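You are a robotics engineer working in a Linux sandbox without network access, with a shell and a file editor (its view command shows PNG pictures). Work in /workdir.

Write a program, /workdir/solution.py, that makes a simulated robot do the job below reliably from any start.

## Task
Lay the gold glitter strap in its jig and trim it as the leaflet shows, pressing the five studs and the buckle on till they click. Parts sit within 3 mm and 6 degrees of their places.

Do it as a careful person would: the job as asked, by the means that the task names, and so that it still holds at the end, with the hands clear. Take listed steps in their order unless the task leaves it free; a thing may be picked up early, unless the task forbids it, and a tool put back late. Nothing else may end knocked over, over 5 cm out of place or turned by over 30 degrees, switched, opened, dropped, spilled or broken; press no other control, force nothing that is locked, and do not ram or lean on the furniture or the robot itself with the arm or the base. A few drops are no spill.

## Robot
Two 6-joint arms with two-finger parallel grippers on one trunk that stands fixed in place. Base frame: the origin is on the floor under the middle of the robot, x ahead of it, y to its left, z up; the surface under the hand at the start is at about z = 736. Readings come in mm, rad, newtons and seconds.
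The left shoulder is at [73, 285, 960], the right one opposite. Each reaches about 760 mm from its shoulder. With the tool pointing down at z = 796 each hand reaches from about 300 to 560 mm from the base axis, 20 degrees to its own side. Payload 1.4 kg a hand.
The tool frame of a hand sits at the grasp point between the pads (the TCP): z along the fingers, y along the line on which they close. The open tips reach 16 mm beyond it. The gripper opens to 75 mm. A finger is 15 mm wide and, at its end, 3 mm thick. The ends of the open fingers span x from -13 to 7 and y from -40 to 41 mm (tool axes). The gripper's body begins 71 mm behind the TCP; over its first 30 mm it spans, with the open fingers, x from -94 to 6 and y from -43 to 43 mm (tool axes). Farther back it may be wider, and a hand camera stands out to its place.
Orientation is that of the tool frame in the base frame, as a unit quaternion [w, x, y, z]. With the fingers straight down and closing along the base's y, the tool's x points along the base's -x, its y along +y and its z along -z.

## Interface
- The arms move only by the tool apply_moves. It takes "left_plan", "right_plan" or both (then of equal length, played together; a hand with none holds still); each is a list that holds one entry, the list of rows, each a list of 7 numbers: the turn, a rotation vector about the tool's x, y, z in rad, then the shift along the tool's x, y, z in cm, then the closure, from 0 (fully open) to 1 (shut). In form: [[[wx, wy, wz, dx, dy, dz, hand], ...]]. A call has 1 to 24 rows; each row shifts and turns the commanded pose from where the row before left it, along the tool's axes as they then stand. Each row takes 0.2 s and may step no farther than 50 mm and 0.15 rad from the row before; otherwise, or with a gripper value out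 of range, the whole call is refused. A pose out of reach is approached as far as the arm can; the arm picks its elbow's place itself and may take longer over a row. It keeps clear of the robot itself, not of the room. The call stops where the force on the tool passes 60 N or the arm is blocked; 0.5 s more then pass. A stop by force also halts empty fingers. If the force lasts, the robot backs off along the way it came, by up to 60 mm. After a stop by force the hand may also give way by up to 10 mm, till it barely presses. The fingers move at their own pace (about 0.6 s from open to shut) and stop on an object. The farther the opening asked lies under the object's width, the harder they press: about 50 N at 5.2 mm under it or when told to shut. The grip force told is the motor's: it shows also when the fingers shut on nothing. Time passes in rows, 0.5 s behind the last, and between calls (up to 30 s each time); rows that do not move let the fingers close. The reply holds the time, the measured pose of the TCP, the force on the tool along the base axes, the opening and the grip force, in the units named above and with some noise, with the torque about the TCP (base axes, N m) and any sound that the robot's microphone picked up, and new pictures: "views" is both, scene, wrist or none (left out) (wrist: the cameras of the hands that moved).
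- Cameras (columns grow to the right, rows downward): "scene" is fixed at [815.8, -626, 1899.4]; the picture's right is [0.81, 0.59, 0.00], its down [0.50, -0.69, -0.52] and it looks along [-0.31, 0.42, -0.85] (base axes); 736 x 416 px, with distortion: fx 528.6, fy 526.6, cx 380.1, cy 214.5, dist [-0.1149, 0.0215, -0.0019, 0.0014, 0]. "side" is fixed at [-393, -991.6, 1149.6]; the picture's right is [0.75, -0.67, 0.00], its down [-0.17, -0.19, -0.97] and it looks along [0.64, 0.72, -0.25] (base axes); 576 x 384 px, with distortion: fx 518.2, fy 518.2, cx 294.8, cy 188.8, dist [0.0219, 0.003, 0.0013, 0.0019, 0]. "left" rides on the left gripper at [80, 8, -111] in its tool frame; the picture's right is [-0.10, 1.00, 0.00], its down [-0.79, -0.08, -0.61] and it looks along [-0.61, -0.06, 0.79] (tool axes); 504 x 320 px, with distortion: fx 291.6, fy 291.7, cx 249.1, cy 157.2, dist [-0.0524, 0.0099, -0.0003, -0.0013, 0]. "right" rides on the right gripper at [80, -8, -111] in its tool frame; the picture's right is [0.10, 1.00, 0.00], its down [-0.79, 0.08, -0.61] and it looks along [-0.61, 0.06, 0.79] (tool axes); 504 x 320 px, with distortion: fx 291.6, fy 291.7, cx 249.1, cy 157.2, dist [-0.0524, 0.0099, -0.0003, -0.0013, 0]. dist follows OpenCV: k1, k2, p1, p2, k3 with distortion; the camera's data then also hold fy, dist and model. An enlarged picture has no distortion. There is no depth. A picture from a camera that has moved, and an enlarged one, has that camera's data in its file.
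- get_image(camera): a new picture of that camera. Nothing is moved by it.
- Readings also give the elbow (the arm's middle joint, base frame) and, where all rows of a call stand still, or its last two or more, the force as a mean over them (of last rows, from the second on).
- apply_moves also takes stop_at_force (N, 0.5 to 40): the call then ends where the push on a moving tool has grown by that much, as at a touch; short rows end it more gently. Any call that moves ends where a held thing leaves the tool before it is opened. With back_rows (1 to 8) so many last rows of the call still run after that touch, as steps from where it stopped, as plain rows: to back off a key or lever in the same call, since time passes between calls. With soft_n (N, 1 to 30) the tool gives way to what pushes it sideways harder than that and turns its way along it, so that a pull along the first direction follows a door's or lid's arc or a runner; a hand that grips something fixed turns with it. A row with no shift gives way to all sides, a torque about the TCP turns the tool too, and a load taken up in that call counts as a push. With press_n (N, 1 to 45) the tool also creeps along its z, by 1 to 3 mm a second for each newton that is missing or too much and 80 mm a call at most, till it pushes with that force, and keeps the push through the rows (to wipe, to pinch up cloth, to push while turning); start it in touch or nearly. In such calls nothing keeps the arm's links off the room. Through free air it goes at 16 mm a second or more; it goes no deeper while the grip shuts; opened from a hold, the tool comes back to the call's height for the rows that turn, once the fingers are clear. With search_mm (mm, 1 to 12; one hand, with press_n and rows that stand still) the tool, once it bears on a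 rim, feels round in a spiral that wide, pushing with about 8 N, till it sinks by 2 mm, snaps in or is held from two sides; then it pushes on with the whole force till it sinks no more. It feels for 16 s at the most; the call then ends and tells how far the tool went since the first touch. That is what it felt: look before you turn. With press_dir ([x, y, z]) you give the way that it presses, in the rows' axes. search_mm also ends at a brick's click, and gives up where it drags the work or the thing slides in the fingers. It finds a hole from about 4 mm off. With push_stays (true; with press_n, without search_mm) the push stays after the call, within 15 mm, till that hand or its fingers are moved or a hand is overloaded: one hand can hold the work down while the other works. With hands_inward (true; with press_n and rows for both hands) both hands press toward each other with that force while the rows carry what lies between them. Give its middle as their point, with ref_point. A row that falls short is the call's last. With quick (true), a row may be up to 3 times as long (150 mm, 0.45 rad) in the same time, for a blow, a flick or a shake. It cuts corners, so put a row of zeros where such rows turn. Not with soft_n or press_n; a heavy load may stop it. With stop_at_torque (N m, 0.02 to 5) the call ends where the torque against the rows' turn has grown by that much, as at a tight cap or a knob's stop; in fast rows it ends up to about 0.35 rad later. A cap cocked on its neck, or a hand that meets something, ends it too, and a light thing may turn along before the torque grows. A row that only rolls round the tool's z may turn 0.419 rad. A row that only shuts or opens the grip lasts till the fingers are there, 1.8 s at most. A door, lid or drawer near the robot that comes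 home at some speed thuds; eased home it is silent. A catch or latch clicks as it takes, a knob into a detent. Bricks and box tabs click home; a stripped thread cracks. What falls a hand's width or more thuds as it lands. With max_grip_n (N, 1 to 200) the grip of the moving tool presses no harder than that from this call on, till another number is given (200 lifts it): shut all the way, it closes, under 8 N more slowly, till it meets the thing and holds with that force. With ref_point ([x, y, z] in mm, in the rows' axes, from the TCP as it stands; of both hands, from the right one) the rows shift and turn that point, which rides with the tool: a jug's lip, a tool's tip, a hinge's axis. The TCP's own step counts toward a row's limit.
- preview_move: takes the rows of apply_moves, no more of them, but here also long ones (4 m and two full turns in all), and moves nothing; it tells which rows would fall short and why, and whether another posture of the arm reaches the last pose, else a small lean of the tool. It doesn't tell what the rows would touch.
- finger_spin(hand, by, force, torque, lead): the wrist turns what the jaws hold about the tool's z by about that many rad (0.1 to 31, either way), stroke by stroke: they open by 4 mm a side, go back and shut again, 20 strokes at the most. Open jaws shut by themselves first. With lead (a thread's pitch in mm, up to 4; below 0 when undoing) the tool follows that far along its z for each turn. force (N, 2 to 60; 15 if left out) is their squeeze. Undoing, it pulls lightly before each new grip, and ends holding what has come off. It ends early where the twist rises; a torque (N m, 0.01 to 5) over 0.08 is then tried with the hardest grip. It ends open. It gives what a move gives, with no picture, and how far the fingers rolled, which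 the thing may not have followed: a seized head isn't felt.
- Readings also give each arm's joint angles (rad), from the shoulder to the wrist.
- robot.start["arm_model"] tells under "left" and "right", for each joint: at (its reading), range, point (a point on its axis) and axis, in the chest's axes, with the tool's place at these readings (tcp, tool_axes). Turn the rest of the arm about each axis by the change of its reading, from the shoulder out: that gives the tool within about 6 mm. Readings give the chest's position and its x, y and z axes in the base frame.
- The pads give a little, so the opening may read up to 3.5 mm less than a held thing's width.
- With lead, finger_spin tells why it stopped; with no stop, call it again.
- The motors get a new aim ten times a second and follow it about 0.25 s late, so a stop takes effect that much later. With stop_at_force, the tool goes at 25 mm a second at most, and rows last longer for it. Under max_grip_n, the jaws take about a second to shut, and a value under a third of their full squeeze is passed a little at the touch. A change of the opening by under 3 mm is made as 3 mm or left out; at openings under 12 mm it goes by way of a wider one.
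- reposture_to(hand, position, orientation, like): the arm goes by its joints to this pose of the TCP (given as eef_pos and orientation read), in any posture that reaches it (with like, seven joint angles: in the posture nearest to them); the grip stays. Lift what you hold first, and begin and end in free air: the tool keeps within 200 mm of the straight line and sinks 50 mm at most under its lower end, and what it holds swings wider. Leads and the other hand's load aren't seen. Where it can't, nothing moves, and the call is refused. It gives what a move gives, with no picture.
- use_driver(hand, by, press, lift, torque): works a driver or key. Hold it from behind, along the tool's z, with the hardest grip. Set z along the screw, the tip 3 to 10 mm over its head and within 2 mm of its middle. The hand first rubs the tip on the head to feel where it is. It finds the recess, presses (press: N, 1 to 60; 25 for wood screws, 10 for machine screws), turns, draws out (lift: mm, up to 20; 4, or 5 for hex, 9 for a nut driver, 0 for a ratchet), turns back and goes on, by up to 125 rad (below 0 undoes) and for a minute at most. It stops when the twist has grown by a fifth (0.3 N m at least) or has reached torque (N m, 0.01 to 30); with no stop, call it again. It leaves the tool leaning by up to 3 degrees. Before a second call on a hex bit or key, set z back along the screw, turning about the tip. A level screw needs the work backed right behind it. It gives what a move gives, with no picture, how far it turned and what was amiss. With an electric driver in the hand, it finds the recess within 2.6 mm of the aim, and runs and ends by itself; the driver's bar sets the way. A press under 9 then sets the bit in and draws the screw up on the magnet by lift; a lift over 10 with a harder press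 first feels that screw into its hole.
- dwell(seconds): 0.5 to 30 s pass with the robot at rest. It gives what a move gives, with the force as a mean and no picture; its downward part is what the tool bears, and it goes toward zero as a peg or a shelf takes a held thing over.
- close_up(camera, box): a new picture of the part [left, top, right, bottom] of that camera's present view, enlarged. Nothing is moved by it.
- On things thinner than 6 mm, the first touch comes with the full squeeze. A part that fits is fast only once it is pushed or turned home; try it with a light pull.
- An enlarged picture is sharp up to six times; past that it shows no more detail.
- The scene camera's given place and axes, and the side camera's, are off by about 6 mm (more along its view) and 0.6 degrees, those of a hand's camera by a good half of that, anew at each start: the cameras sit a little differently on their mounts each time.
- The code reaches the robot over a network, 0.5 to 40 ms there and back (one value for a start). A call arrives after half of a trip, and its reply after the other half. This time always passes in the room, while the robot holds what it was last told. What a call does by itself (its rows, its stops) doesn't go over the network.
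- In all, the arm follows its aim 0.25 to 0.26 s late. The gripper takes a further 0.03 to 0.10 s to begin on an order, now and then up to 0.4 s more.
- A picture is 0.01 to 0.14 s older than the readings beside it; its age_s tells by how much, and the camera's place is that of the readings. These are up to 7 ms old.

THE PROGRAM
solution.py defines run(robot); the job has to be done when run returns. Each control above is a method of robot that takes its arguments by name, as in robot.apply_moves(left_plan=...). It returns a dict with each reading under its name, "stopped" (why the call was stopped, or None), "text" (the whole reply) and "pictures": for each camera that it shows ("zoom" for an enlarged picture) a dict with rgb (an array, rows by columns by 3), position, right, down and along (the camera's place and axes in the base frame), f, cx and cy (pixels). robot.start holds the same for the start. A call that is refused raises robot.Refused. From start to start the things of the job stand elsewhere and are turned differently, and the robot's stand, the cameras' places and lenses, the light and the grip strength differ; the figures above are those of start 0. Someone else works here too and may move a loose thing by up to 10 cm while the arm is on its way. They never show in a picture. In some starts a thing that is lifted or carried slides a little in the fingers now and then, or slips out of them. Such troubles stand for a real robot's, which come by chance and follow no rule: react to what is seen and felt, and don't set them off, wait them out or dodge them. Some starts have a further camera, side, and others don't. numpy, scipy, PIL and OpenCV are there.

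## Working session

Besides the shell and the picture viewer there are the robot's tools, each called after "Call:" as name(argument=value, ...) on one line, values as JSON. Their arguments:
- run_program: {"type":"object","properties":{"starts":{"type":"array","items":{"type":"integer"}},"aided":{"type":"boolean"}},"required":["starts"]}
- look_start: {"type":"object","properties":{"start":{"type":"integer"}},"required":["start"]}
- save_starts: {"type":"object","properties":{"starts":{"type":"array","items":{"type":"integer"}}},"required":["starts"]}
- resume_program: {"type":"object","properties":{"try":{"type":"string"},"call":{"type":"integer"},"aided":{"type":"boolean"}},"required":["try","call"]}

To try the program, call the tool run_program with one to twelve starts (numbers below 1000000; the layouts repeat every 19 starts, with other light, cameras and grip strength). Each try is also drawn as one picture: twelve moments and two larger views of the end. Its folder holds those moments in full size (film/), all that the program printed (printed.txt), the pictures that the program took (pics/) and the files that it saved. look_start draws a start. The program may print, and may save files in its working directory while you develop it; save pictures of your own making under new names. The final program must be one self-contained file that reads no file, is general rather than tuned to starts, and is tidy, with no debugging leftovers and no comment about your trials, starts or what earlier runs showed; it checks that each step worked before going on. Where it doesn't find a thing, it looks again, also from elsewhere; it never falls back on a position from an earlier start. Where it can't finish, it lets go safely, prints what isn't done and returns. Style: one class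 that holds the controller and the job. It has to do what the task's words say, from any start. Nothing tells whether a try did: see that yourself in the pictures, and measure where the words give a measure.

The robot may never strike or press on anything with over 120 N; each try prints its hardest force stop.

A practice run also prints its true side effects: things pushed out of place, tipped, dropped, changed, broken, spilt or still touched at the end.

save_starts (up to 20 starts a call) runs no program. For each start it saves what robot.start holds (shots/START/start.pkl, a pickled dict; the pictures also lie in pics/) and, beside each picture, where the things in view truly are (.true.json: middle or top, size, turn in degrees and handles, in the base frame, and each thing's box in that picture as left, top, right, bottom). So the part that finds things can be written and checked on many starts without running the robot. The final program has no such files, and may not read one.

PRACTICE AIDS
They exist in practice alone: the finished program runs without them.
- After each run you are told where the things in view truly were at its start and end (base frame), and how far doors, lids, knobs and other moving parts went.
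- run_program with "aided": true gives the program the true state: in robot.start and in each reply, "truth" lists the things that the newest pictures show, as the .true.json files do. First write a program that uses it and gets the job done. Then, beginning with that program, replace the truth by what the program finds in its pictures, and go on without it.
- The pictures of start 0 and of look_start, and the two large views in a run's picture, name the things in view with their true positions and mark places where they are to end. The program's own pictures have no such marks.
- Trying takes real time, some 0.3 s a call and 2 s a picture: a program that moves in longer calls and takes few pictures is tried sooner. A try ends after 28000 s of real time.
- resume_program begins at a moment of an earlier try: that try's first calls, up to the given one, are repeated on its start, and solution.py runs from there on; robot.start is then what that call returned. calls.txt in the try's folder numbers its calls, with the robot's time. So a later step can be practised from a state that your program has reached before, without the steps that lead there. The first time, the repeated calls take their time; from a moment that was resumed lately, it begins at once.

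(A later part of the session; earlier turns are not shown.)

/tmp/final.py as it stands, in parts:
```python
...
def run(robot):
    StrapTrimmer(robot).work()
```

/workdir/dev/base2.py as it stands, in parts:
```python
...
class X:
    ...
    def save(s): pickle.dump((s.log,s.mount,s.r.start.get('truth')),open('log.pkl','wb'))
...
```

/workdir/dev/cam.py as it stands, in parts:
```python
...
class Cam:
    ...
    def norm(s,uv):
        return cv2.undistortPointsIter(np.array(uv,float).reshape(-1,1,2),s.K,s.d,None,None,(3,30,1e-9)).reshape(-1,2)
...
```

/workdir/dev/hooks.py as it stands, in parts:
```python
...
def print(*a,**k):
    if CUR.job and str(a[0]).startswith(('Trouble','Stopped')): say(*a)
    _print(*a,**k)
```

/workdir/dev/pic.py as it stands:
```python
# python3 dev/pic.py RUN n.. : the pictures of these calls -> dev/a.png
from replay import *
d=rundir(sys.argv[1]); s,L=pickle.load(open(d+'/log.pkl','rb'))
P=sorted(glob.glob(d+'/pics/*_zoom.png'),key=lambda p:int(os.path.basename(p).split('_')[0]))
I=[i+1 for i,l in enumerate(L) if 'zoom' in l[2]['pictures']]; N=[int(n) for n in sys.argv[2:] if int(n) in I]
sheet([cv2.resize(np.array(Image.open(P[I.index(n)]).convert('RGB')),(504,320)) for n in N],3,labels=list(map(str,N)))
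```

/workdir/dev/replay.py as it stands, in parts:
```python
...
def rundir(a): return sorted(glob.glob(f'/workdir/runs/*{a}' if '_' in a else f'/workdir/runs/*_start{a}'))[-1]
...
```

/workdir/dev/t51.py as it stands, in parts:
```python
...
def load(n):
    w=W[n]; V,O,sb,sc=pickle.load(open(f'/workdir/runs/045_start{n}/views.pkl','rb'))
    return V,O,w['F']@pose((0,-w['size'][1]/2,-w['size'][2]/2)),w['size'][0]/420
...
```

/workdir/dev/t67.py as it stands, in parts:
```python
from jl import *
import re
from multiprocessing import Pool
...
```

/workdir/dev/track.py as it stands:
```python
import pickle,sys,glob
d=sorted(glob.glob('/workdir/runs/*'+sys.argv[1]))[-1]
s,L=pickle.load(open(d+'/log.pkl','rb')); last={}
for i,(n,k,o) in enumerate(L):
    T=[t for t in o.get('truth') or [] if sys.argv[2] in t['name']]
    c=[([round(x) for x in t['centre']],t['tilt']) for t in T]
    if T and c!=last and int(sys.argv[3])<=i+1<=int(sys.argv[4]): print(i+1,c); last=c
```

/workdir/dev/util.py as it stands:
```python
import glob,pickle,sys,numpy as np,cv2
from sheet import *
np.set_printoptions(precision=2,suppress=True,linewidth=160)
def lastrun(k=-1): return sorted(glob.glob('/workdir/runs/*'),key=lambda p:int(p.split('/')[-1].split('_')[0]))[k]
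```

```bash
cd /workdir; awk '/PRESS/{p=1} p{print} /INSPECT|BACKOFF|PLAN/{p=0}' runs/053_start147/trace.txt | cut -c1-110 | head -120
```

```text
303 PRESS grip
304 [-1.4 0.4 -2.3 -0.1 0.6 0. ] [-2.4, -0.6, 12.2] 12.60
305 [-2. -0.4 -4.2 -0.3 0.7 0. ] [-3.8, -1.0, 20.9] 12.60
306 [ -1.5 -1.5 -10.7 -0.6 0.7 0.2] [-4.2, -1.4, 29.0] 12.20
307 [ -0.2 -3.3 -18. -1.5 0.1 0.1] [-6.7, -2.3, 32.8] 12.20
308 [ -1.1 -4. -19.4 -1.6 0.4 0.1] [-5.7, -0.7, 38.9] 12.20
309 [ -1.2 -3.9 -20.5 -2.2 0.8 0. ] [-4.7, -1.1, 44.5] 12.20
310 [ -1.8 -4.6 -21.8 -2.4 1. 0. ] [-10.4, -4.7, 47.5] 12.20
311 [ -2. -4.5 -21.9 -2.4 1.1 0. ] [-11.0, -3.8, 47.8] 12.20
312 [-2.6 -1.3 -9.9 -1.3 1.4 -0. ] [-1.8, -1.4, 21.0] 12.20
313 [-3. 1. -5.4 -0.8 1.3 -0.3] [-2.6, -1.6, 6.0] 12.20
315 INSPECT strap
332 PRESS top
333 [-0.2 -0.7 -2.3 -0.2 0.2 0. ] [-6.3, -2.8, 10.5] 2.20
334 [-0.9 -2. -4.2 -0.6 -0. 0.1] [-7.4, -4.5, 20.2] 2.20
335 [ 0.1 -3.7 -7.8 -1.3 -0.6 0.2] [-6.7, -4.0, 30.1] 2.20
336 [ 0.8 -7.5 -14.4 -1.8 -0.8 0.4] [-3.8, -2.7, 34.4] 2.20
337 HEARD snap None
337 [ 0.4 -8. -16.8 -1.9 -0.7 0.3] [-7.0, -5.7, 39.5] 2.20
338 [-0.1 -3.6 -6. -1.2 -0.3 0.1] [0.4, 0.8, 20.6] 2.20
339 [-0. -1.9 -2.8 -1.2 -0.6 -0. ] [3.1, 1.7, 8.7] 2.20
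340 -> 3 False [-0.3 0.3 2.3] 0.00
340 INSPECT strap
424 PRESS grip
425 [ 1.6 0.3 -2.5 -0.1 0.3 -0.1] [-6.6, 3.2, 10.7] 12.60
426 [ 2.6 0.4 -4.6 -0.1 0.3 -0.2] [0.8, 1.1, 19.3] 12.60
427 [ 3.4 -0.3 -11.1 -0.2 0.3 -0.3] [-2.6, 3.4, 26.0] 12.60
428 [ 3. -3.7 -18.5 -0.9 0.5 -0.3] [-4.8, 4.4, 31.2] 12.60
429 [ 3.8 -3.8 -20.2 -0.8 0.5 -0.3] [-0.7, 3.4, 37.6] 12.60
430 [ 4.3 -4.1 -21.7 -0.5 0.5 -0.4] [-7.2, 6.9, 40.5] 12.60
431 [ 4.9 -4.3 -22.9 -0.6 0.5 -0.4] [-8.5, 8.0, 46.0] 12.60
432 [ 5.3 -4.1 -23.5 -0.5 0.5 -0.4] [-4.7, 4.8, 49.1] 12.60
433 [ 3.8 -0.3 -10.9 0.5 0.2 -0.3] [-0.3, 0.5, 22.6] 12.60
434 [ 3.4 1.6 -5.4 0.7 -0.1 -0.1] [-4.1, 3.4, 6.1] 12.60
436 INSPECT strap
455 PRESS top
456 [ 5.6 0.1 -7.9 -0.4 -1.5 -0.3] [-3.0, 1.8, 8.0] 1.50
457 [ 5.7 1.5 -11.2 -0.2 -2. -0.2] [-3.5, 2.3, 19.4] 1.50
458 [ 8.9 0.4 -13.5 -0.5 -2.1 -0.4] [-6.3, 5.4, 25.9] 1.90
459 [ 9. -1.5 -19.8 -0.9 -2. -0.4] [-6.6, 5.1, 30.3] 1.90
460 [ 8.8 -2.7 -22.8 -1.1 -2.2 -0.4] [-5.2, 3.1, 36.2] 1.90
461 [ 10.1 -3. -24. -1.3 -2.3 -0.5] [-4.2, 1.5, 41.3] 1.90
462 [ 10.5 -3.3 -25.4 -1.6 -2.7 -0.4] [-7.1, 5.1, 44.5] 2.20
463 [ 11.2 -3.4 -26. -1.7 -2.8 -0.6] [-7.9, 5.1, 47.0] 2.20
464 [ 7.8 -1.6 -14. -1.2 -2.2 -0.2] [-0.3, -0.8, 22.2] 1.10
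465 [ 5.3 0.5 -7.2 -0.9 -1.5 0.1] [-5.6, 3.9, 5.0] 1.10
465 Trouble with the first teal stud: the first teal stud doesn't click
465 BACKOFF
487 PRESS top
488 [-0. -0.3 -3.1 -0. 0.6 -0.2] [-2.5, 2.3, 10.3] 1.10
489 [ 0.5 -0.8 -5.7 -0. 0.6 -0.2] [-1.1, 3.2, 21.3] 1.50
490 [ 1.3 -2.5 -9.2 -0.3 0.7 -0.1] [-2.7, 5.3, 27.1] 1.50
491 [ 0.3 -5. -16.2 -1. 1.2 -0.4] [-1.2, 5.7, 33.9] 1.50
492 [ 0.8 -5.6 -18.1 -1.2 1.4 -0.3] [-5.6, 9.4, 37.8] 1.50
493 [ 0.9 -6.3 -19.4 -1. 1.4 -0.4] [-7.2, 8.4, 42.1] 1.50
494 [ 1.8 -6.7 -20.7 -1. 1.4 -0.4] [-6.6, 9.8, 47.2] 1.50
495 [ 1.8 -6.7 -20.9 -1. 1.4 -0.4] [-6.0, 9.2, 48.8] 1.50
496 [-1.1 -3.5 -9.2 -0.2 0.9 -0.2] [0.6, 0.9, 23.3] 1.50
497 [-0.5 -1.2 -2.2 0.3 0.1 0. ] [-5.8, 1.9, 6.2] 1.50
497 Trouble with the first teal stud: the first teal stud doesn't click
497 BACKOFF
522 PRESS top
523 [-0.1 -0.7 -3.8 -0.3 -0.1 0.1] [-4.0, 1.9, 9.2] 1.90
524 [ 1.7 -1.7 -6.8 -0.4 -0.4 -0. ] [0.6, -1.5, 19.7] 1.90
525 [ 1.1 -3.8 -10.4 -0.7 -0.5 -0. ] [-2.7, 1.7, 27.3] 1.90
526 [ 0.2 -6.7 -17.3 -1.7 -0.3 0.1] [-2.3, 2.1, 31.6] 1.90
527 [ 1.4 -6.9 -19.1 -1.7 -0.2 -0.1] [-5.6, 2.6, 37.4] 1.90
528 [ 1.8 -7.3 -20.4 -1.8 -0.3 -0.1] [-3.7, 2.8, 42.2] 1.90
529 [ 3.1 -8.2 -21.8 -2. -0.4 -0.2] [-5.5, 4.0, 45.5] 2.20
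530 HEARD snap None
530 [ 2.9 -8.3 -22.4 -2. -0.4 -0.2] [-6.4, 4.9, 47.1] 2.20
531 [ 1.4 -3.3 -9.2 -1.1 -0.3 -0.2] [0.3, -0.3, 22.8] 2.20
532 [-0.4 -0.9 -4.2 -0.4 -0.2 -0.1] [-2.4, 1.9, 6.1] 1.90
533 -> 4 False [0.7 2. 1.5] 0.00
533 INSPECT strap
576 PRESS grip
577 [ 1.5 1.1 -2. -0. -0.3 -0.2] [-1.3, -0.7, 10.6] 11.80
578 [ 1.5 1.2 -3.9 0.2 -0.4 -0.2] [0.1, 0.0, 20.7] 11.80
579 [ 2.6 -0.4 -10.8 -0.1 -0.8 -0.2] [-3.8, -1.7, 27.2] 12.20
580 [ 3.4 -1.6 -17.3 -0.7 -1.5 0. ] [-5.5, -0.9, 32.3] 12.20
581 [ 3.6 -1.9 -18.5 -0.7 -1.5 0. ] [-3.8, -0.3, 37.8] 12.20
582 [ 3.9 -2.1 -19.6 -0.6 -1.5 0.2] [-4.2, 0.7, 41.0] 12.20
583 [ 3.9 -2.2 -20.6 -0.5 -1.6 0. ] [-5.1, -0.7, 44.9] 12.20
584 [ 3.8 -2.3 -20.9 -0.5 -1.6 0. ] [-7.2, -1.6, 46.8] 12.20
585 [ 0.2 1.4 -9.1 0. -0.6 0.2] [-2.1, -1.5, 21.3] 12.20
586 [-1.7 1.6 -5.6 0.1 -0.3 0.2] [-4.4, -1.9, 5.5] 12.20
588 INSPECT strap
614 PRESS top
615 [-0.2 -0.3 -5.8 -0.9 0.3 -0. ] [0.6, 2.7, 10.9] 3.00
616 [-0.5 -1. -8.2 -0.8 0.5 -0. ] [-1.2, 1.5, 20.8] 3.00
617 [ 0.4 -2.9 -11.3 -1.2 0.3 -0. ] [-2.2, 1.5, 28.2] 3.00
618 [ 1.6 -4.6 -17.8 -2.2 0.3 0.1] [-5.1, -0.6, 30.9] 3.00
619 [ 1.7 -5. -19.2 -2.5 0.6 -0.2] [-7.5, -1.3, 38.7] 3.00
620 HEARD snap None
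620 [ 1.8 -5.7 -21. -3. 0.7 -0.3] [-8.0, -2.2, 43.9] 3.30
621 [ 0.2 -2. -9.6 -1.8 0.8 -0.3] [-2.1, -0.7, 19.8] 3.00
622 [ 0.5 -0.5 -6.4 -1.7 0.7 -0.4] [-5.5, -5.0, 4.9] 2.60
623 -> 5 False [-1.8 -0.9 2.1] 0.00
623 INSPECT strap
687 PRESS grip
688 [ 2.4 -0.5 -2.2 0. -0.2 -0.2] [2.9, -2.4, 12.9] 12.60
689 [ 3.9 -1. -4.9 -0.1 -0.3 -0.5] [-3.8, 3.2, 18.7] 12.60
690 [ 4.9 -2.8 -10.2 -0.5 -0.5 -0.6] [0.0, 2.5, 26.9] 12.20
691 [ 5.1 -5.2 -16.7 -1.1 -0.4 -0.6] [-2.3, 2.9, 32.5] 12.20
692 [ 5.7 -5.5 -18.5 -1.3 -0.6 -0.7] [-4.3, 4.1, 37.3] 11.80
693 [ 6.6 -5.8 -19.7 -1.3 -0.7 -0.7] [-6.2, 5.6, 42.0] 11.80
694 [ 7.5 -6.1 -20.7 -1.3 -0.6 -0.7] [2.0, 1.5, 47.1] 11.80
695 [ 7.7 -6.4 -21.2 -1.3 -0.8 -0.8] [-0.7, 2.8, 48.3] 11.80
696 [ 5.9 -1.3 -8. -0.2 -0.2 -0.7] [-2.6, 2.3, 21.9] 11.80
697 [ 3. 0.4 -2.9 0.3 -0. -0.5] [-1.5, 0.3, 4.9] 11.80
699 INSPECT strap
725 PRESS top
726 [ 1.7 -0.6 -3.9 -0.2 -0.2 -0. ] [-5.5, 3.1, 8.8] 1.10
727 [ 3.7 -1.7 -6.4 -0.6 -0.3 -0.2] [0.8, 0.9, 18.6] 1.10
728 [ 4.9 -3.3 -9.3 -0.8 -0.6 -0.4] [-2.6, 2.6, 25.8] 1.10
729 [ 4.5 -6.3 -16.9 -1.7 -0.2 -0.4] [0.3, 1.9, 32.2] 1.10
730 [ 5.1 -6.9 -18.4 -1.5 -0.5 -0.5] [-0.4, 1.6, 37.4] 1.10
731 [ 5.7 -7.3 -19.8 -1.5 -0.5 -0.3] [-0.2, 0.7, 42.1] 1.50
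732 [ 6.4 -7.7 -21. -1.7 -0.7 -0.4] [-6.9, 6.2, 45.5] 1.50
733 [ 6.9 -7.6 -21.4 -1.7 -0.8 -0.5] [0.1, 3.3, 48.7] 1.50
```

```bash
cd /workdir && cat dev/presses.py; cat dev/calls.py
```

```text
import sys,re,glob
for a in sys.argv[1:]:
  for d in sorted(glob.glob(f'/workdir/runs/{a}*')):
    print(d.split('/')[-1]); L=open(d+'/trace.txt').read().split('\n'); name=''
    for i,l in enumerate(L):
        if ' PLAN ' in l: name=' '.join(l.split()[2:4])
        if ' PRESS ' in l:
            o=[]
            for m in L[i+1:]:
                if 'HEARD' in m: o.append(m.split()[2]); continue
                g=re.match(r'\d+ \[(.*?)\] \[(.*?)\]',m)
                if not g: break
                o.append(f"{float(g[2].split(',')[2]):.0f}({float(g[1].split()[2]):.0f})")
            print('  ',l.split()[0],name,l.split()[2],*o)
# python3 dev/calls.py RUN a b : raw readings of calls a..b (1-based count as in trace)
from replay import *
d=rundir(sys.argv[1]); s,L=pickle.load(open(d+'/log.pkl','rb'))
for i in range(int(sys.argv[2]),int(sys.argv[3])+1):
    n,k,o=L[i-1]
    if n=='apply_moves':
        a=[x for x in k if x.endswith('_plan')][0][:-5]
        print(i,a[0],len(k[a+'_plan'][0]),np.array(o[a+'_eef_pos']),np.array(o[a+'_ft_force']),o[a+'_finger_gap'],round(75*(1-k[a+'_plan'][0][-1][6]),1),o[a+'_grasp_force'],o.get('heard',''))
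```

```bash
cd /workdir && python3 dev/presses.py 053_start134 053_start146 053_start147; grep -B9 "^455 PRESS" runs/053_start147/trace.txt | cut -c1-140; grep -B9 -A10 "PRESS top" runs/053_start134/trace.txt | head -21 | cut -c1-140; python3 - <<'EOF'
import glob,re,subprocess,numpy as np
out=subprocess.run('python3 dev/presses.py 042 043 044 046 047 048 049 050 051 053',shell=True,capture_output=True,text=True).stdout
M=[];tops=[]
for blk in re.split(r'\n(?=0)',out):
    c=[float(x) for x in re.findall(r'snap (\d+)\(',blk)]
    if c: M.append(max(c))
    t=[l for l in blk.split('\n') if ' top ' in l]
    if t: tops.append((blk.split()[0],[(re.findall(r'snap (\d+)',l) or ['-'])[0] for l in t]))
print(len(M),np.histogram(M,[0,15,25,32,38,42,46,50,60])[0]); print(tops)
EOF
```

```text
053_start134
   317 yellow stud grip 12(-2) 19(-4) 27(-10) snap 33(-16) 17(-7) 5(-5)
   384 first teal grip 12(-1) 20(-4) 30(-7) 34(-12) 40(-13) 44(-14) 48(-14) 23(-5) 6(-2)
   414 first teal top 10(-1) 20(-4) 29(-8) 33(-12) 40(-13) 44(-14) 50(-14) 23(-5) 6(-0)
   442 first teal top 13(-2) 20(-4) 29(-8) 34(-12) snap 38(-13) 19(-4) 7(-2)
   493 second teal grip 11(-2) 21(-4) 28(-8) 35(-13) 40(-14) 42(-15) 50(-16) 22(-6) 4(-3)
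   528 second teal top 12(-2) 20(-3) snap 27(-9) 12(-3) 5(-2)
   594 first red grip 10(-2) 20(-3) 29(-7) snap 40(-14) 19(-6) 6(-4)
   654 second red grip 12(-2) 16(-3) 28(-9) 34(-15) 39(-15) 45(-17) 50(-17) 22(-7) 5(-4)
   687 second red top 11(-3) 22(-5) 29(-11) snap 36(-14) 17(-5) 6(-3)
   725 buckle left grip 12(-1) 20(-3) 28(-11) snap 29(-28) 16(-20) 4(-18)
053_start146
   252 yellow stud grip 11(-1) 21(-3) snap 28(-7) 12(-5) 5(-5)
   310 first teal grip 13(-1) 22(-2) snap 28(-8) 13(-4) 4(-4)
   360 second teal grip 13(-1) 21(-2) 29(-4) 35(-8) 44(-8) 46(-8) 53(-9) 24(-2) 7(-1)
   387 second teal top 12(-1) 22(-2) snap 28(-5) 14(-2) 8(-1)
   435 first red grip 13(-2) 22(-2) 27(-10) 33(-12) 40(-12) 45(-12) 51(-13) 24(-5) 7(-3)
   464 first red top 12(-1) 22(-3) snap 30(-8) 15(-2) 6(-2)
   503 second red grip 12(-1) 24(-3) snap 30(-9) 14(-4) 4(-3)
   553 buckle right grip 11(-1) snap 20(-3) 10(-2) 5(-1)
053_start147
   303 yellow stud grip 12(-2) 21(-4) 29(-11) 33(-18) 39(-19) 44(-20) 48(-22) 48(-22) 21(-10) 6(-5)
   332 yellow stud top 10(-2) 20(-4) 30(-8) 34(-14) snap 40(-17) 21(-6) 9(-3)
   424 first teal grip 11(-2) 19(-5) 26(-11) 31(-18) 38(-20) 40(-22) 46(-23) 49(-24) 23(-11) 6(-5)
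   455 first teal top 8(-8) 19(-11) 26(-14) 30(-20) 36(-23) 41(-24) 44(-25) 47(-26) 22(-14) 5(-7)
   487 first teal top 10(-3) 21(-6) 27(-9) 34(-16) 38(-18) 42(-19) 47(-21) 49(-21) 23(-9) 6(-2)
   522 first teal top 9(-4) 20(-7) 27(-10) 32(-17) 37(-19) 42(-20) 46(-22) snap 47(-22) 23(-9) 6(-4)
   576 second teal grip 11(-2) 21(-4) 27(-11) 32(-17) 38(-18) 41(-20) 45(-21) 47(-21) 21(-9) 6(-6)
   614 second teal top 11(-6) 21(-8) 28(-11) 31(-18) 39(-19) snap 44(-21) 20(-10) 5(-6)
   687 first red grip 13(-2) 19(-5) 27(-10) 32(-17) 37(-18) 42(-20) 47(-21) 48(-21) 22(-8) 5(-3)
   725 first red top 9(-4) 19(-6) 26(-9) 32(-17) 37(-18) 42(-20) 46(-21) 49(-21) 23(-8) 6(-3)
   760 first red top 10(-5) 20(-7) 27(-11) 32(-18) 36(-20) 41(-21) snap 47(-22) 23(-10) 5(-5)
   845 second red grip 10(-2) 19(-4) 28(-10) 32(-16) 38(-18) 43(-19) 46(-20) 49(-20) 23(-8) 6(-5)
   876 second red top 10(-3) 21(-5) 27(-9) 34(-14) snap 37(-16) 18(-5) 6(-3)
   982 buckle left grip 9(-2) snap 20(-6) 9(-2) 5(-2)
440 seat q 0.51 [ 0.2 0.3 1.8 -0. -0.2 -0.2] sd 0.10
442 see q 0.42 [ 0.9 -0.9 0.3 0.1 0.4 0.1] sd 0.20
442 -> 0 True [ 0.9 -0.9 0.3] 0.10
442 INSPECT first teal stud
443 seat q 0.39 [ 0. -0. 0. 0. 0.1 -0. ] sd 0.30 true [1. 0.2 2.1] 0
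444 see q 0.49 [-0.1 0.9 0.7 0.1 -0.2 -0. ] sd 0.60
448 seat q 0.51 [ 1. -0.1 -0.3 0.2 -0.3 -0.4] sd 0.30 true [1. 0.2 2.1] 0
450 seat q 0.48 [ 0.9 -0.1 -0.5 0.2 -0.3 -0.4] sd 0.30 true [1. 0.2 2.1] 0
454 settle 4 [-0.6 -0.3 0.6 -0.2 0.2 -0.4]
455 PRESS top
399 seat q 0.58 [-1.2 -0.6 1.2 0.1 -0.2 0.1] sd 0.10
401 see q 0.58 [-0.9 0.8 -0.1 -0. -0. 0.3] sd 0.20
401 -> 0 True [-0.9 0.8 -0.1] 0.30
401 INSPECT first teal stud
402 seat q 0.57 [-0. 0. -0.1 0. -0.1 0.1] sd 0.30 true [0.5 0.4 2.6] 0
403 see q 0.60 [ 0. 0.1 1.8 0.1 -0.1 0. ] sd 0.50
407 seat q 0.56 [ 0.2 -0.4 0. -0.1 0. 0.1] sd 0.30 true [0.5 0.4 2.6] 0
411 seat q 0.56 [ 1.6 -0.7 -0.1 -0.1 0. -0.1] sd 0.30 true [0.5 0.4 2.6] 0
413 settle 2 [-0.1 -0.8 -0.6 -0.2 -0.1 0. ]
414 PRESS top
415 [-1.7 -1.2 -1.3 -0.5 0.1 0.1] [1.2, -0.6, 10.4] 1.80
416 [-2.7 -3.3 -4.1 -1. 0.1 0.1] [-0.8, 0.8, 20.3] 1.80
417 [-2.3 -6.3 -8. -1.9 0. -0. ] [1.2, -0.1, 28.9] 1.80
418 [ -1.9 -8.1 -11.9 -2.4 0.1 -0. ] [-2.6, 0.6, 32.7] 1.80
419 [ -2.7 -8.9 -12.9 -2.4 -0. 0.1] [1.3, -0.9, 40.1] 1.80
420 [ -2.6 -9.6 -13.6 -2.7 0.1 -0. ] [-0.6, 0.6, 43.6] 1.80
421 [ -2.9 -10. -14.2 -2.8 0.1 -0. ] [1.6, -0.5, 50.1] 1.80
422 [-2.7 -3.8 -4.6 -1.5 -0.3 0.1] [-3.3, 0.7, 23.0] 1.80
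423 [-2.3 -2.4 -0.5 -1.1 -0.4 -0.1] [-0.3, 0.0, 5.5] 1.80
423 Trouble with the first teal stud: the first teal stud doesn't click
--
110 [ 3 11 23 38 30  4  1  0]
[('043_start35', ['35']), ('043_start38', ['39', '33', '32', '29']), ('043_start55', ['20']), ('048_start100', ['34']), ('050_start116', ['43']), ('053_start134', ['-', '38', '27', '36']), ('053_start146', ['28', '30']), ('053_start147', ['40', '-', '-', '47', '44', '-', '47', '37'])]
```

```bash
cd /workdir/dev && cat > t70.py <<'EOF'
from replay import *
for run,a,b,w in (('053_start134',382,393,'teal'),('053_start134',412,424,'teal'),('053_start134',441,449,'teal'),('053_start146',359,369,'teal'),('053_start146',386,392,'teal'),('053_start147',486,497,'teal')):
    d=rundir(run); s,L=pickle.load(open(d+'/log.pkl','rb')); print(run)
    for i in range(a,b+1):
        n,k,o=L[i-1]
        if n!='apply_moves': continue
        arm=[x for x in k if x.endswith('_plan')][0][:-5]; T=o.get('truth') or []
        st=[t for t in T if 'glitter' in t['name']]
        print(i,o[arm+'_ft_force'],o[arm+'_wrist_torque'],[(t['centre'],t['tilt']) for t in T if 'glitter' in t['name'] or w in t['name']])
EOF
python3 t70.py | cut -c1-220 | head -40
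```

```text
053_start134
382 [0.2, -0.7, 0.5] [0.03, 0.03, -0.01] [([521.0, 205.0, 785.0], 0), ([307.0, -104.0, 755.0], 0), ([527.0, 231.0, 792.0], 1)]
383 [-2.1, 0.5, 1.6] [0.02, -0.04, 0.02] [([520.0, 205.0, 785.0], 0), ([307.0, -104.0, 755.0], 0), ([524.0, 231.0, 784.0], 0)]
385 [-1.4, -0.4, 12.0] [0.02, -0.08, 0.01] [([520.0, 205.0, 784.0], 0), ([307.0, -104.0, 755.0], 0), ([524.0, 231.0, 783.0], 0)]
386 [-4.5, -0.3, 19.6] [0.01, -0.17, -0.07] [([520.0, 205.0, 784.0], 0), ([307.0, -104.0, 755.0], 0), ([524.0, 231.0, 783.0], 0)]
387 [1.4, -0.6, 29.9] [0.02, -0.2, -0.02] [([520.0, 205.0, 784.0], 0), ([307.0, -104.0, 755.0], 0), ([524.0, 231.0, 783.0], 0)]
388 [1.6, 0.0, 33.9] [0.11, -0.26, -0.04] [([520.0, 205.0, 784.0], 0), ([307.0, -104.0, 755.0], 0), ([524.0, 231.0, 783.0], 0)]
389 [-1.3, 0.4, 39.7] [0.13, -0.38, -0.1] [([520.0, 205.0, 784.0], 0), ([307.0, -104.0, 755.0], 0), ([524.0, 231.0, 783.0], 0)]
390 [-3.4, 0.3, 43.8] [0.17, -0.44, -0.07] [([520.0, 205.0, 784.0], 0), ([307.0, -104.0, 755.0], 0), ([524.0, 231.0, 783.0], 0)]
391 [-0.2, -0.4, 48.5] [0.17, -0.46, -0.1] [([520.0, 205.0, 784.0], 0), ([307.0, -104.0, 755.0], 0), ([524.0, 231.0, 783.0], 0)]
392 [0.6, -0.9, 23.1] [0.04, -0.17, -0.02] [([520.0, 205.0, 784.0], 0), ([307.0, -104.0, 755.0], 0), ([524.0, 232.0, 783.0], 0)]
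393 [4.6, -0.8, 6.5] [-0.02, -0.03, -0.07] [([520.0, 205.0, 785.0], 0), ([307.0, -104.0, 755.0], 0), ([524.0, 232.0, 784.0], 0)]
053_start134
412 [-1.7, 1.2, 1.9] [0.0, 0.01, -0.01] [([521.0, 206.0, 785.0], 0), ([307.0, -104.0, 755.0], 0), ([526.0, 232.0, 784.0], 0)]
413 [-3.0, 0.5, 1.2] [0.01, 0.06, -0.02] [([521.0, 206.0, 785.0], 0), ([307.0, -104.0, 755.0], 0), ([526.0, 232.0, 784.0], 0)]
414 [0.9, 0.7, 1.0] [0.01, 0.04, 0.01] [([521.0, 206.0, 785.0], 0), ([307.0, -104.0, 755.0], 0), ([526.0, 232.0, 784.0], 0)]
415 [1.2, -0.6, 10.4] [0.04, 0.0, 0.02] [([521.0, 206.0, 784.0], 1), ([307.0, -104.0, 755.0], 0), ([525.0, 232.0, 783.0], 2)]
416 [-0.8, 0.8, 20.3] [0.05, -0.06, 0.0] [([521.0, 206.0, 784.0], 1), ([307.0, -104.0, 755.0], 0), ([525.0, 232.0, 783.0], 7)]
417 [1.2, -0.1, 28.9] [0.06, -0.16, -0.01] [([520.0, 206.0, 784.0], 1), ([307.0, -104.0, 755.0], 0), ([525.0, 232.0, 783.0], 7)]
418 [-2.6, 0.6, 32.7] [0.06, -0.22, -0.04] [([520.0, 206.0, 784.0], 1), ([307.0, -104.0, 755.0], 0), ([524.0, 232.0, 783.0], 7)]
419 [1.3, -0.9, 40.1] [0.08, -0.26, 0.03] [([520.0, 206.0, 784.0], 1), ([307.0, -104.0, 755.0], 0), ([524.0, 232.0, 783.0], 7)]
420 [-0.6, 0.6, 43.6] [0.09, -0.3, -0.02] [([520.0, 206.0, 784.0], 1), ([307.0, -104.0, 755.0], 0), ([524.0, 232.0, 783.0], 7)]
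421 [1.6, -0.5, 50.1] [0.13, -0.35, 0.0] [([520.0, 206.0, 784.0], 1), ([307.0, -104.0, 755.0], 0), ([524.0, 232.0, 783.0], 7)]
422 [-3.3, 0.7, 23.0] [0.02, -0.11, 0.02] [([520.0, 206.0, 784.0], 1), ([307.0, -104.0, 755.0], 0), ([524.0, 232.0, 783.0], 7)]
423 [-0.3, 0.0, 5.5] [-0.02, 0.04, -0.01] [([520.0, 206.0, 785.0], 0), ([307.0, -104.0, 755.0], 0), ([524.0, 232.0, 784.0], 6)]
424 [-4.3, 1.2, 0.1] [-0.03, 0.01, 0.06] [([520.0, 206.0, 785.0], 0), ([307.0, -104.0, 755.0], 0), ([525.0, 232.0, 784.0], 0)]
053_start134
442 [-2.1, 1.6, 2.0] [0.01, 0.06, 0.03] [([520.0, 206.0, 785.0], 0), ([307.0, -104.0, 755.0], 0), ([525.0, 232.0, 784.0], 0)]
443 [4.2, -0.1, 12.9] [0.0, -0.01, -0.02] [([520.0, 206.0, 784.0], 0), ([307.0, -104.0, 755.0], 0), ([525.0, 232.0, 783.0], 1)]
444 [-3.0, -0.1, 19.8] [0.03, -0.13, -0.01] [([520.0, 206.0, 784.0], 1), ([307.0, -104.0, 755.0], 0), ([525.0, 232.0, 783.0], 1)]
445 [1.5, -1.6, 29.2] [0.06, -0.11, -0.08] [([520.0, 206.0, 784.0], 0), ([307.0, -104.0, 755.0], 0), ([525.0, 232.0, 783.0], 1)]
446 [2.6, -0.6, 34.5] [0.06, -0.26, -0.04] [([520.0, 206.0, 784.0], 1), ([307.0, -104.0, 755.0], 0), ([524.0, 232.0, 783.0], 1)]
447 [0.8, 0.4, 38.2] [0.15, -0.28, -0.08] [([520.0, 206.0, 784.0], 0), ([307.0, -104.0, 755.0], 0), ([524.0, 232.0, 782.0], 0)]
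448 [-1.7, 0.9, 18.9] [0.04, -0.11, 0.0] [([520.0, 206.0, 784.0], 1), ([307.0, -104.0, 755.0], 0), ([524.0, 232.0, 782.0], 1)]
449 [-0.5, 0.5, 6.6] [-0.03, -0.01, -0.01] [([520.0, 206.0, 784.0], 0), ([307.0, -104.0, 755.0], 0), ([524.0, 232.0, 782.0], 0)]
053_start146
359 [2.4, 0.6, 5.2] [0.03, -0.05, 0.0] [([392.0, -41.0, 777.0], 0), ([395.0, -91.0, 776.0], 1), ([390.0, -17.0, 775.0], 0)]
361 [-0.2, 0.5, 13.0] [0.04, -0.11, -0.03] [([392.0, -41.0, 776.0], 0), ([395.0, -91.0, 775.0], 1), ([390.0, -17.0, 775.0], 0)]
362 [-1.5, -1.0, 21.4] [0.15, -0.15, 0.0] [([392.0, -41.0, 776.0], 0), ([396.0, -91.0, 775.0], 0), ([390.0, -17.0, 774.0], 0)]
363 [-0.6, -0.1, 29.0] [0.18, -0.21, 0.03] [([392.0, -41.0, 776.0], 0), ([396.0, -91.0, 775.0], 0), ([390.0, -17.0, 774.0], 0)]
```

```bash
cd /workdir/dev && cat > t70.py <<'EOF'
from replay import *
import re
for run in sys.argv[1:]:
    d=rundir(run); s,L=pickle.load(open(d+'/log.pkl','rb')); print(run)
    for m in re.finditer(r'(\d+) PRESS (\w+)\n((?:\d+ (?:\[|HEARD).*\n)+)',open(d+'/trace.txt').read()):
        out=[]
        for i in sorted({int(x) for x in re.findall(r'^\d+',m[3],re.M)})[:-2]:
            n,k,o=L[i-1]; arm=[x for x in k if x.endswith('_plan')][0][:-5]; T=[t for t in o.get('truth') or [] if 'stud' in t['name'] or 'buckle' in t['name']]
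            t=min(T,key=lambda t:norm(np.array(t['centre'])[:2]-o[arm+'_eef_pos'][:2])); F=o[arm+'_ft_force']
            out.append(f"{F[2]:.0f}/{norm(F[:2]):.0f}:{t['tilt']}"+'*'*bool(o.get('heard')))
        print(m[1],m[2],arm,*out,np.round(o[arm+'_joint angles'],1)[[1,3,4]])
EOF
sed -i 's/^import re/import re; from numpy.linalg import norm/' t70.py; python3 t70.py 053_start147 053_start146 043_start38 050_start116
```

```text
053_start147
303 grip right 12/2:1 21/4:1 29/4:1 33/7:1 39/6:0 44/5:1 48/11:0 48/12:0 [1.2 0.8 1.1]
332 top right 10/7:1 20/9:1 30/8:7 34/5:8 40/9:1* [1.  1.  0.8]
424 grip left 11/7:1 19/1:1 26/4:1 31/7:0 38/3:0 40/10:0 46/12:0 49/7:0 [1.2 0.9 1. ]
455 top left 8/3:0 19/4:0 26/8:0 30/8:0 36/6:0 41/4:0 44/9:0 47/9:0 [1.1 1.  0.9]
487 top left 10/3:1 21/3:1 27/6:2 34/6:6 38/11:6 42/11:6 47/12:5 49/11:5 [1.1 1.  1. ]
522 top left 9/4:1 20/2:3 27/3:6 32/3:7 37/6:6 42/5:6 46/7:5 47/8:3* [1.  1.1 0.7]
576 grip right 11/1:0 21/0:0 27/4:0 32/6:1 38/4:1 41/4:1 45/5:1 47/7:1 [1.1 1.  1.1]
614 top right 11/3:1 21/2:1 28/3:3 31/5:6 39/8:5 44/8:4* [1.1 1.  1.1]
687 grip left 13/4:0 19/5:0 27/2:0 32/4:0 37/6:0 42/8:0 47/2:0 48/3:0 [1.2 0.9 1. ]
725 top left 9/6:0 19/1:0 26/4:1 32/2:1 37/2:1 42/1:1 46/9:1 49/3:1 [1.1 0.9 0.9]
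760 top left 10/0:0 20/4:0 27/2:0 32/2:0 36/6:0 41/7:0 47/3:0* [1.2 0.9 0.9]
845 grip right 10/5:0 19/2:0 28/4:0 32/4:1 38/4:1 43/5:1 46/7:1 49/5:1 [1.1 1.1 1. ]
876 top right 10/6:1 21/3:1 27/4:1 34/4:1 37/5:1* [1.  1.1 1. ]
982 grip left 9/5:0 20/2:0* [1.  1.2 0.9]
053_start146
252 grip right 11/1:1 21/2:1 28/2:1* [0.9 1.3 1. ]
310 grip right 13/1:1 22/1:1 28/1:0* [0.9 1.3 1. ]
360 grip right 13/1:1 21/2:0 29/1:0 35/0:0 44/2:0 46/1:0 53/1:0 [0.9 1.4 0.9]
387 top right 12/2:1 22/3:1 28/1:1* [0.8 1.4 1. ]
435 grip right 13/2:1 22/1:1 27/1:0 33/2:0 40/2:0 45/4:0 51/2:0 [1.  1.3 1. ]
464 top right 12/1:1 22/2:3 30/2:1* [1.  1.1 1.1]
503 grip right 12/0:0 24/1:0 30/0:0* [0.7 1.7 0.8]
553 grip right 11/1:1 20/3:0* [1.  1.2 1. ]
043_start38
337 grip right 11/3:1 20/3:1 27/1:1 32/3:2 38/0:2 43/4:2 48/7:2 [1.  1.1 1.1]
373 top right 11/2:0 23/1:1 28/2:1 34/1:2 39/1:2* [1.  1.  1.1]
429 grip right 12/8:0 21/1:0 29/5:0 34/8:0 40/4:0 44/7:0 47/7:0 48/6:0 [1.1 1.  0.9]
466 top right 11/8:1 22/3:4 29/7:5 33/9:3* [1.1 1.  1. ]
518 grip right 11/6:1 20/3:1 29/2:2 34/2:0* [1.  1.1 1.1]
566 grip right 11/7:1 22/5:0 28/8:0 33/8:0 38/11:0 45/6:0 49/7:0 [1.1 1.  0.8]
601 top right 10/6:1 20/8:1 28/5:1 32/9:1* [1.1 1.  0.8]
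654 grip right 11/4:1 19/3:0 26/2:1 33/2:1 38/3:1 44/4:0 47/6:1 51/4:1 [1.1 1.1 1.1]
686 top right 11/6:0 22/1:1 29/3:1* [1.  1.1 1.1]
757 grip left 9/2:0 19/6:0 28/7:1 33/6:1 38/9:1* [1.1 1.  0.8]
050_start116
338 grip left 12/2:0 20/3:1 28/2:0 33/1:1 40/2:0* [1.  1.  1.1]
416 grip left 12/6:1 21/2:1 28/1:1 34/4:1 37/2:0* [1.1 1.1 1.1]
458 grip left 10/6:0 22/4:0 29/6:0 34/6:0 39/4:0* [1.1 0.9 1.2]
502 grip left 10/4:0 21/1:1 28/2:0 33/1:0* [1.1 1.  1.1]
555 grip left 12/7:1 21/2:0 30/6:0 36/8:0 41/6:0 47/6:0 51/14:1 [1.2 0.9 1.1]
586 top left 11/5:1 21/2:1 28/5:6 35/6:6 43/7:0* [1.  1.  0.8]
661 grip left 12/1:0 21/1:0* [1.  1.1 1.1]
```

```bash
cd /workdir/dev && cat state.py exp.py queue.txt; sed -n 4,48p ../runs/053_start148/trace.txt | cut -c1-150; grep -B12 -A8 "seat of the buckle" ../runs/053_start147/trace.txt | cut -c1-150
```

```text
# python3 dev/state.py RUN n1 n2.. : dump job state after call n (next call should be a picture) -> dev/states/RUN_time.pkl
from replay import *
d=rundir(sys.argv[1]); N=list(map(int,sys.argv[2:])); os.makedirs('/workdir/dev/states',exist_ok=True)
G={}; src=open(d+'/solution.py').read().replace('/workdir/dev/hooks.py',d+'/hooks.py'); exec(src,G)
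class R(Replay):
    def __getattr__(s,n):
        g=Replay.__getattr__(s,n)
        def f(**kw):
            if len(s.log) in N:
                t=s.L[len(s.log)-1][2].get('time_s'); print(len(s.log),t,'next',n)
                pickle.dump((s.start,{k:v for k,v in vars(job).items() if k!='robot'}),open(f'/workdir/dev/states/{os.path.basename(d)}_{len(s.log)}.pkl','wb'))
            return g(**kw)
        return f
job=G['Dev'](R(d,max(N)+1))
try: job.work()
except End: pass
def experiment(s):
    s.find_jig(); s.survey(); V=[]
    for arm in s.arms[::-1]:
        s.calibrate(arm); V.append(s.face_leaflet(arm))
    s.park()
    pickle.dump((V,s.overview(),s.scene_base,s.scale),open('views.pkl','wb'))
039_start27_358168 PLAN strap left 0.45 tilt 0 at [-38. -92. 12.] 23 halt None t 274.10
172 see q 0.60 [ 0.1 -1.4 1.7 -1.3 -0.7 0. ] sd 0.20
176 see q 0.62 [-0.1 1.5 0.7 -0.1 -0.1 0.3] sd 0.10
181 see q 0.61 [-0.4 -0.1 -0.3 -0.1 0. 0. ] sd 0.10
182 settle 1 [-1.1 0. 0.4 -0.2 0.1 -0.3]
183 gap 4.40 59.70
186 load q 0.64 [ 0. -0.3 0. 0. 0.2 -0. ] sd 0.10 alt 0.64
187 ENGAGE q [-0.44 0.78 1.33 1.08 -0.03 1.02] yaw 90
191 load q 0.09 [-4.4 -1.7 0.8 -0. 0.3 -0.2] sd 0.30 alt 0.13
191 Trouble with the strap: the strap isn't seen in the hand
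191 BACKOFF
196 load q 0.10 [ 1. 4.2 1.7 -0. -0.1 -2. ] sd 0.40 alt 0.11
196 Trouble with the strap: the strap isn't seen in the hand
196 BACKOFF
204 PLAN strap left 0.33 tilt 0 at [ 3. -104. 17.] 3 halt None t 337.20
208 see q 0.13 [ -0.9 1.2 -18.5 -4.8 0.9 -6.8] sd 0.50 NO
211 see q 0.69 [-0.3 0.1 -0.2 -0.6 0. -0.1] sd 0.10
211 PLAN strap left 0.51 tilt -10 at [ 1. -115. 1.] 0 halt None t 344.90
215 see q 0.67 [-0.2 -0.1 0.4 -0. -0. 0.1] sd 0.20
218 see q 0.68 [-0.1 -1. -0.1 -0.1 0.1 -0.1] sd 0.10
222 see q 0.65 [ 0. 0. -0.2 -0.1 0. 0. ] sd 0.10
224 settle 2 [-0.5 -0.5 -0.9 -0.3 0.7 0.2]
225 gap 4.40 60.00
228 load q 0.67 [ 0. 1.3 0.4 -0. 0.5 0.2] sd 0.10 alt 0.67
230 ENGAGE q [-0.7 0.64 1.6 0.93 0.15 -1.69] yaw -80
237 load q 0.64 [ 0.4 -1.2 0.6 0.2 -0.4 -0. ] sd 0.10 alt 0.64
239 seat q 0.55 [ 0.5 -0.2 0.5 0.4 0.1 -0.1] sd 0.20 OFF [ 0.4 2.2 14.9] -0.00 F -0.20
243 load q 0.65 [ 0.3 -1.2 0.4 0.2 -0.4 -0.1] sd 0.10 alt 0.65
245 seat q 0.54 [ 0.5 -0.6 0.6 0.3 0.2 -0.2] sd 0.20 OFF [0.8 0. 8.8] 0.00 F 0.00
245 settle 0 [ 0.7 0.1 1.2 -0.2 -0.3 0. ]
248 seat q 0.56 [ 0.3 -1.2 0.5 0.2 0.2 -0.2] sd 0.10 OFF [-0.3 -0.1 0.2] 0.00 F 3.50
251 load q 0.66 [ 0.4 -1.1 0.4 0.2 -0.4 -0.2] sd 0.10 alt 0.66
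253 seat q 0.56 [ 0.3 -1.4 0.3 0.2 0.2 -0.2] sd 0.10 OFF [-0.2 -0.1 0. ] -0.10 F 5.50
256 INSPECT strap
260 seat q 0.64 [-1. -0.4 0.6 -0.4 0.1 0.2] sd 0.10
262 see q 0.71 [-0.1 -0.4 0.2 0.4 -0.1 -0.2] sd 0.10
262 -> 0 True [-0.1 -0.4 0.2] -0.20
262 FIND yellow stud
273 PLAN large white ring right 2.84 tilt -10 at [290. -21. -1.] 0 halt None t 407.70
278 see q 0.52 [ 0.3 0.1 0.3 -0. -0. -0.2] sd 0.30
280 see q 0.50 [ 1.9 -0.9 -0.1 0. 0. -0.2] sd 0.30
283 see q 0.50 [ 0. -0.4 -0. -0. -0. -0. ] sd 0.20
284 settle 1 [ 0.4 0.7 1. -0.2 0.1 -0. ]
285 gap 44.30 60.10
287 load q 0.45 [-0.9 0.2 -0.1 0.1 0.1 0.2] sd 0.30 alt 0.45
905 see q 0.53 [-1. 0.8 0.3 -0.2 0. 0.1] sd 0.30
908 see q 0.58 [-1. 1. -0.3 -0.1 -0. 0.1] sd 0.20
911 settle 3 [-0.5 0.1 -1. -0. 0.1 -0.1]
912 gap 42.20 50.40
914 load q 0.59 [ 0.2 0.2 0.6 -0.2 -0. 0. ] sd 0.20 alt 0.59
916 ENGAGE q [-0.42 0.93 1.08 0.97 -0.32 -1.3 ] yaw 0
921 load q 0.52 [ 0.4 0. 0.6 -0.1 -0.2 0. ] sd 0.20 alt 0.52
922 seat q 0.41 [-2. 0.1 -0. 0. -0.4 -0.1] sd 0.70 OFF [ 0.9 -1.2 17.2] 0.30 true [ 1.6 -1.8 19.6] 1 F -0.60
925 load q 0.49 [ 0.4 0. 0.6 -0.1 -0.3 0.1] sd 0.30 alt 0.49
926 seat q 0.35 [-2.1 -0.1 -0.2 -0.1 -0.2 -0.2] sd 0.90 OFF [ 0.6 0.6 10.3] 0.40 true [ 1.3 0.2 12.6] 1 F 0.00
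926 settle 0 [0.8 0.4 0.8 0.4 0.6 0.4]
928 seat q 0.20 [-2.7 -1.9 -0.9 -0. -0. -0. ] sd 1.10 OFF [-0.6 -2.2 -0.6] -0.30 true [ 0.5 -0.9 2.6] 1 F 2.10
928 Trouble with the buckle: the seat of the buckle isn't seen
928 BACKOFF
939 INSPECT strap
943 seat q 0.50 [ 0.9 -0.9 0.4 -0.1 -0.3 -0.2] sd 0.10
945 see q 0.32 [-1.3 -0.9 0.2 -0.2 0. -0.1] sd 0.20
945 -> 0 True [-1.3 -0.9 0.2] -0.10
945 PLAN buckle left 2.46 tilt 0 at [-280. -140. -2.] 1 halt None t 1317.00
948 see q 0.57 [ 0.7 0.1 0.4 -0.9 0.8 -0.2] sd 0.40
952 see q 0.47 [ 1.8 -0.3 -0.7 -0.1 0. -0.3] sd 0.30
```

```bash
cd /workdir/dev && python3 track.py 053_start148 glitter 183 212 | cut -c1-150; python3 calls.py 053_start148 183 204; python3 pic.py 053_start148 185 186 190 191 195 196; cp a.png b.png; python3 pic.py 053_start147 922 926 928; python3 -c "
from PIL import Image
a,b=Image.open('a.png'),Image.open('b.png'); c=Image.new('RGB',(b.width,a.height+b.height)); c.paste(b,(0,0)); c.paste(a,(0,b.height)); c.save('a.png')"
```

```text
183 [([308, 80, 761], 24)]
184 [([309, 80, 805], 24)]
187 [([409, 97, 819], 6)]
188 [([411, 96, 790], 6)]
189 [([408, 97, 786], 6)]
192 [([408, 97, 785], 6)]
193 [([408, 97, 829], 6)]
194 [([409, 97, 829], 6)]
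197 [([408, 97, 829], 6)]
199 [([346, 62, 818], 7)]
200 [([308, 32, 796], 6)]
201 [([308, 33, 767], 6)]
202 [([313, 32, 766], 3)]
203 [([308, 31, 750], 0)]
183 l 3 [325.2  78.8 778.5] [ 0.1 -0.6  0.8] 4.4 0.0 59.7 
184 l 10 [326.   77.7 822.3] [ 0.1  0.1 -2.1] 4.4 0.0 59.8 
187 l 16 [413.2  85.8 836.5] [-2.9  1.  -0.7] 4.4 0.0 60.3 
188 l 4 [415.   84.8 807.3] [0.5 0.  0.2] 4.4 0.0 59.8 
189 l 2 [412.   85.9 802.5] [-0.6 -0.1  0.7] 4.4 0.0 59.8 
192 l 4 [412.5  85.8 802. ] [ 1.9 -1.1 -1.2] 4.4 0.0 60.3 
193 l 10 [412.6  86.4 846.2] [ 1.5 -0.4 -1.3] 4.4 0.0 60.1 
197 l 4 [413.   86.7 845.8] [-0.1 -1.1  0.6] 4.4 0.0 60.2 
199 l 24 [335.   76.8 833.1] [ 1.3 -0.9 -0.9] 4.4 0.0 60.0 
200 l 10 [309.1  55.7 810.4] [ 0.6 -0.5  0.4] 4.4 0.0 60.1 
201 l 4 [307.8  55.6 781. ] [0.6 0.8 0.3] 4.4 0.0 59.8 
202 l 7 [313.4  56.3 778.9] [-4.   1.8 13.1] 4.4 0.0 59.5 
203 l 3 [307.6  55.5 759.9] [0.5 0.1 1.3] 24.3 24.4 0.1 
204 l 10 [308.3  55.2 807.9] [ 0.7 -1.2 -0.8] 24.3 24.4 0.1 
```

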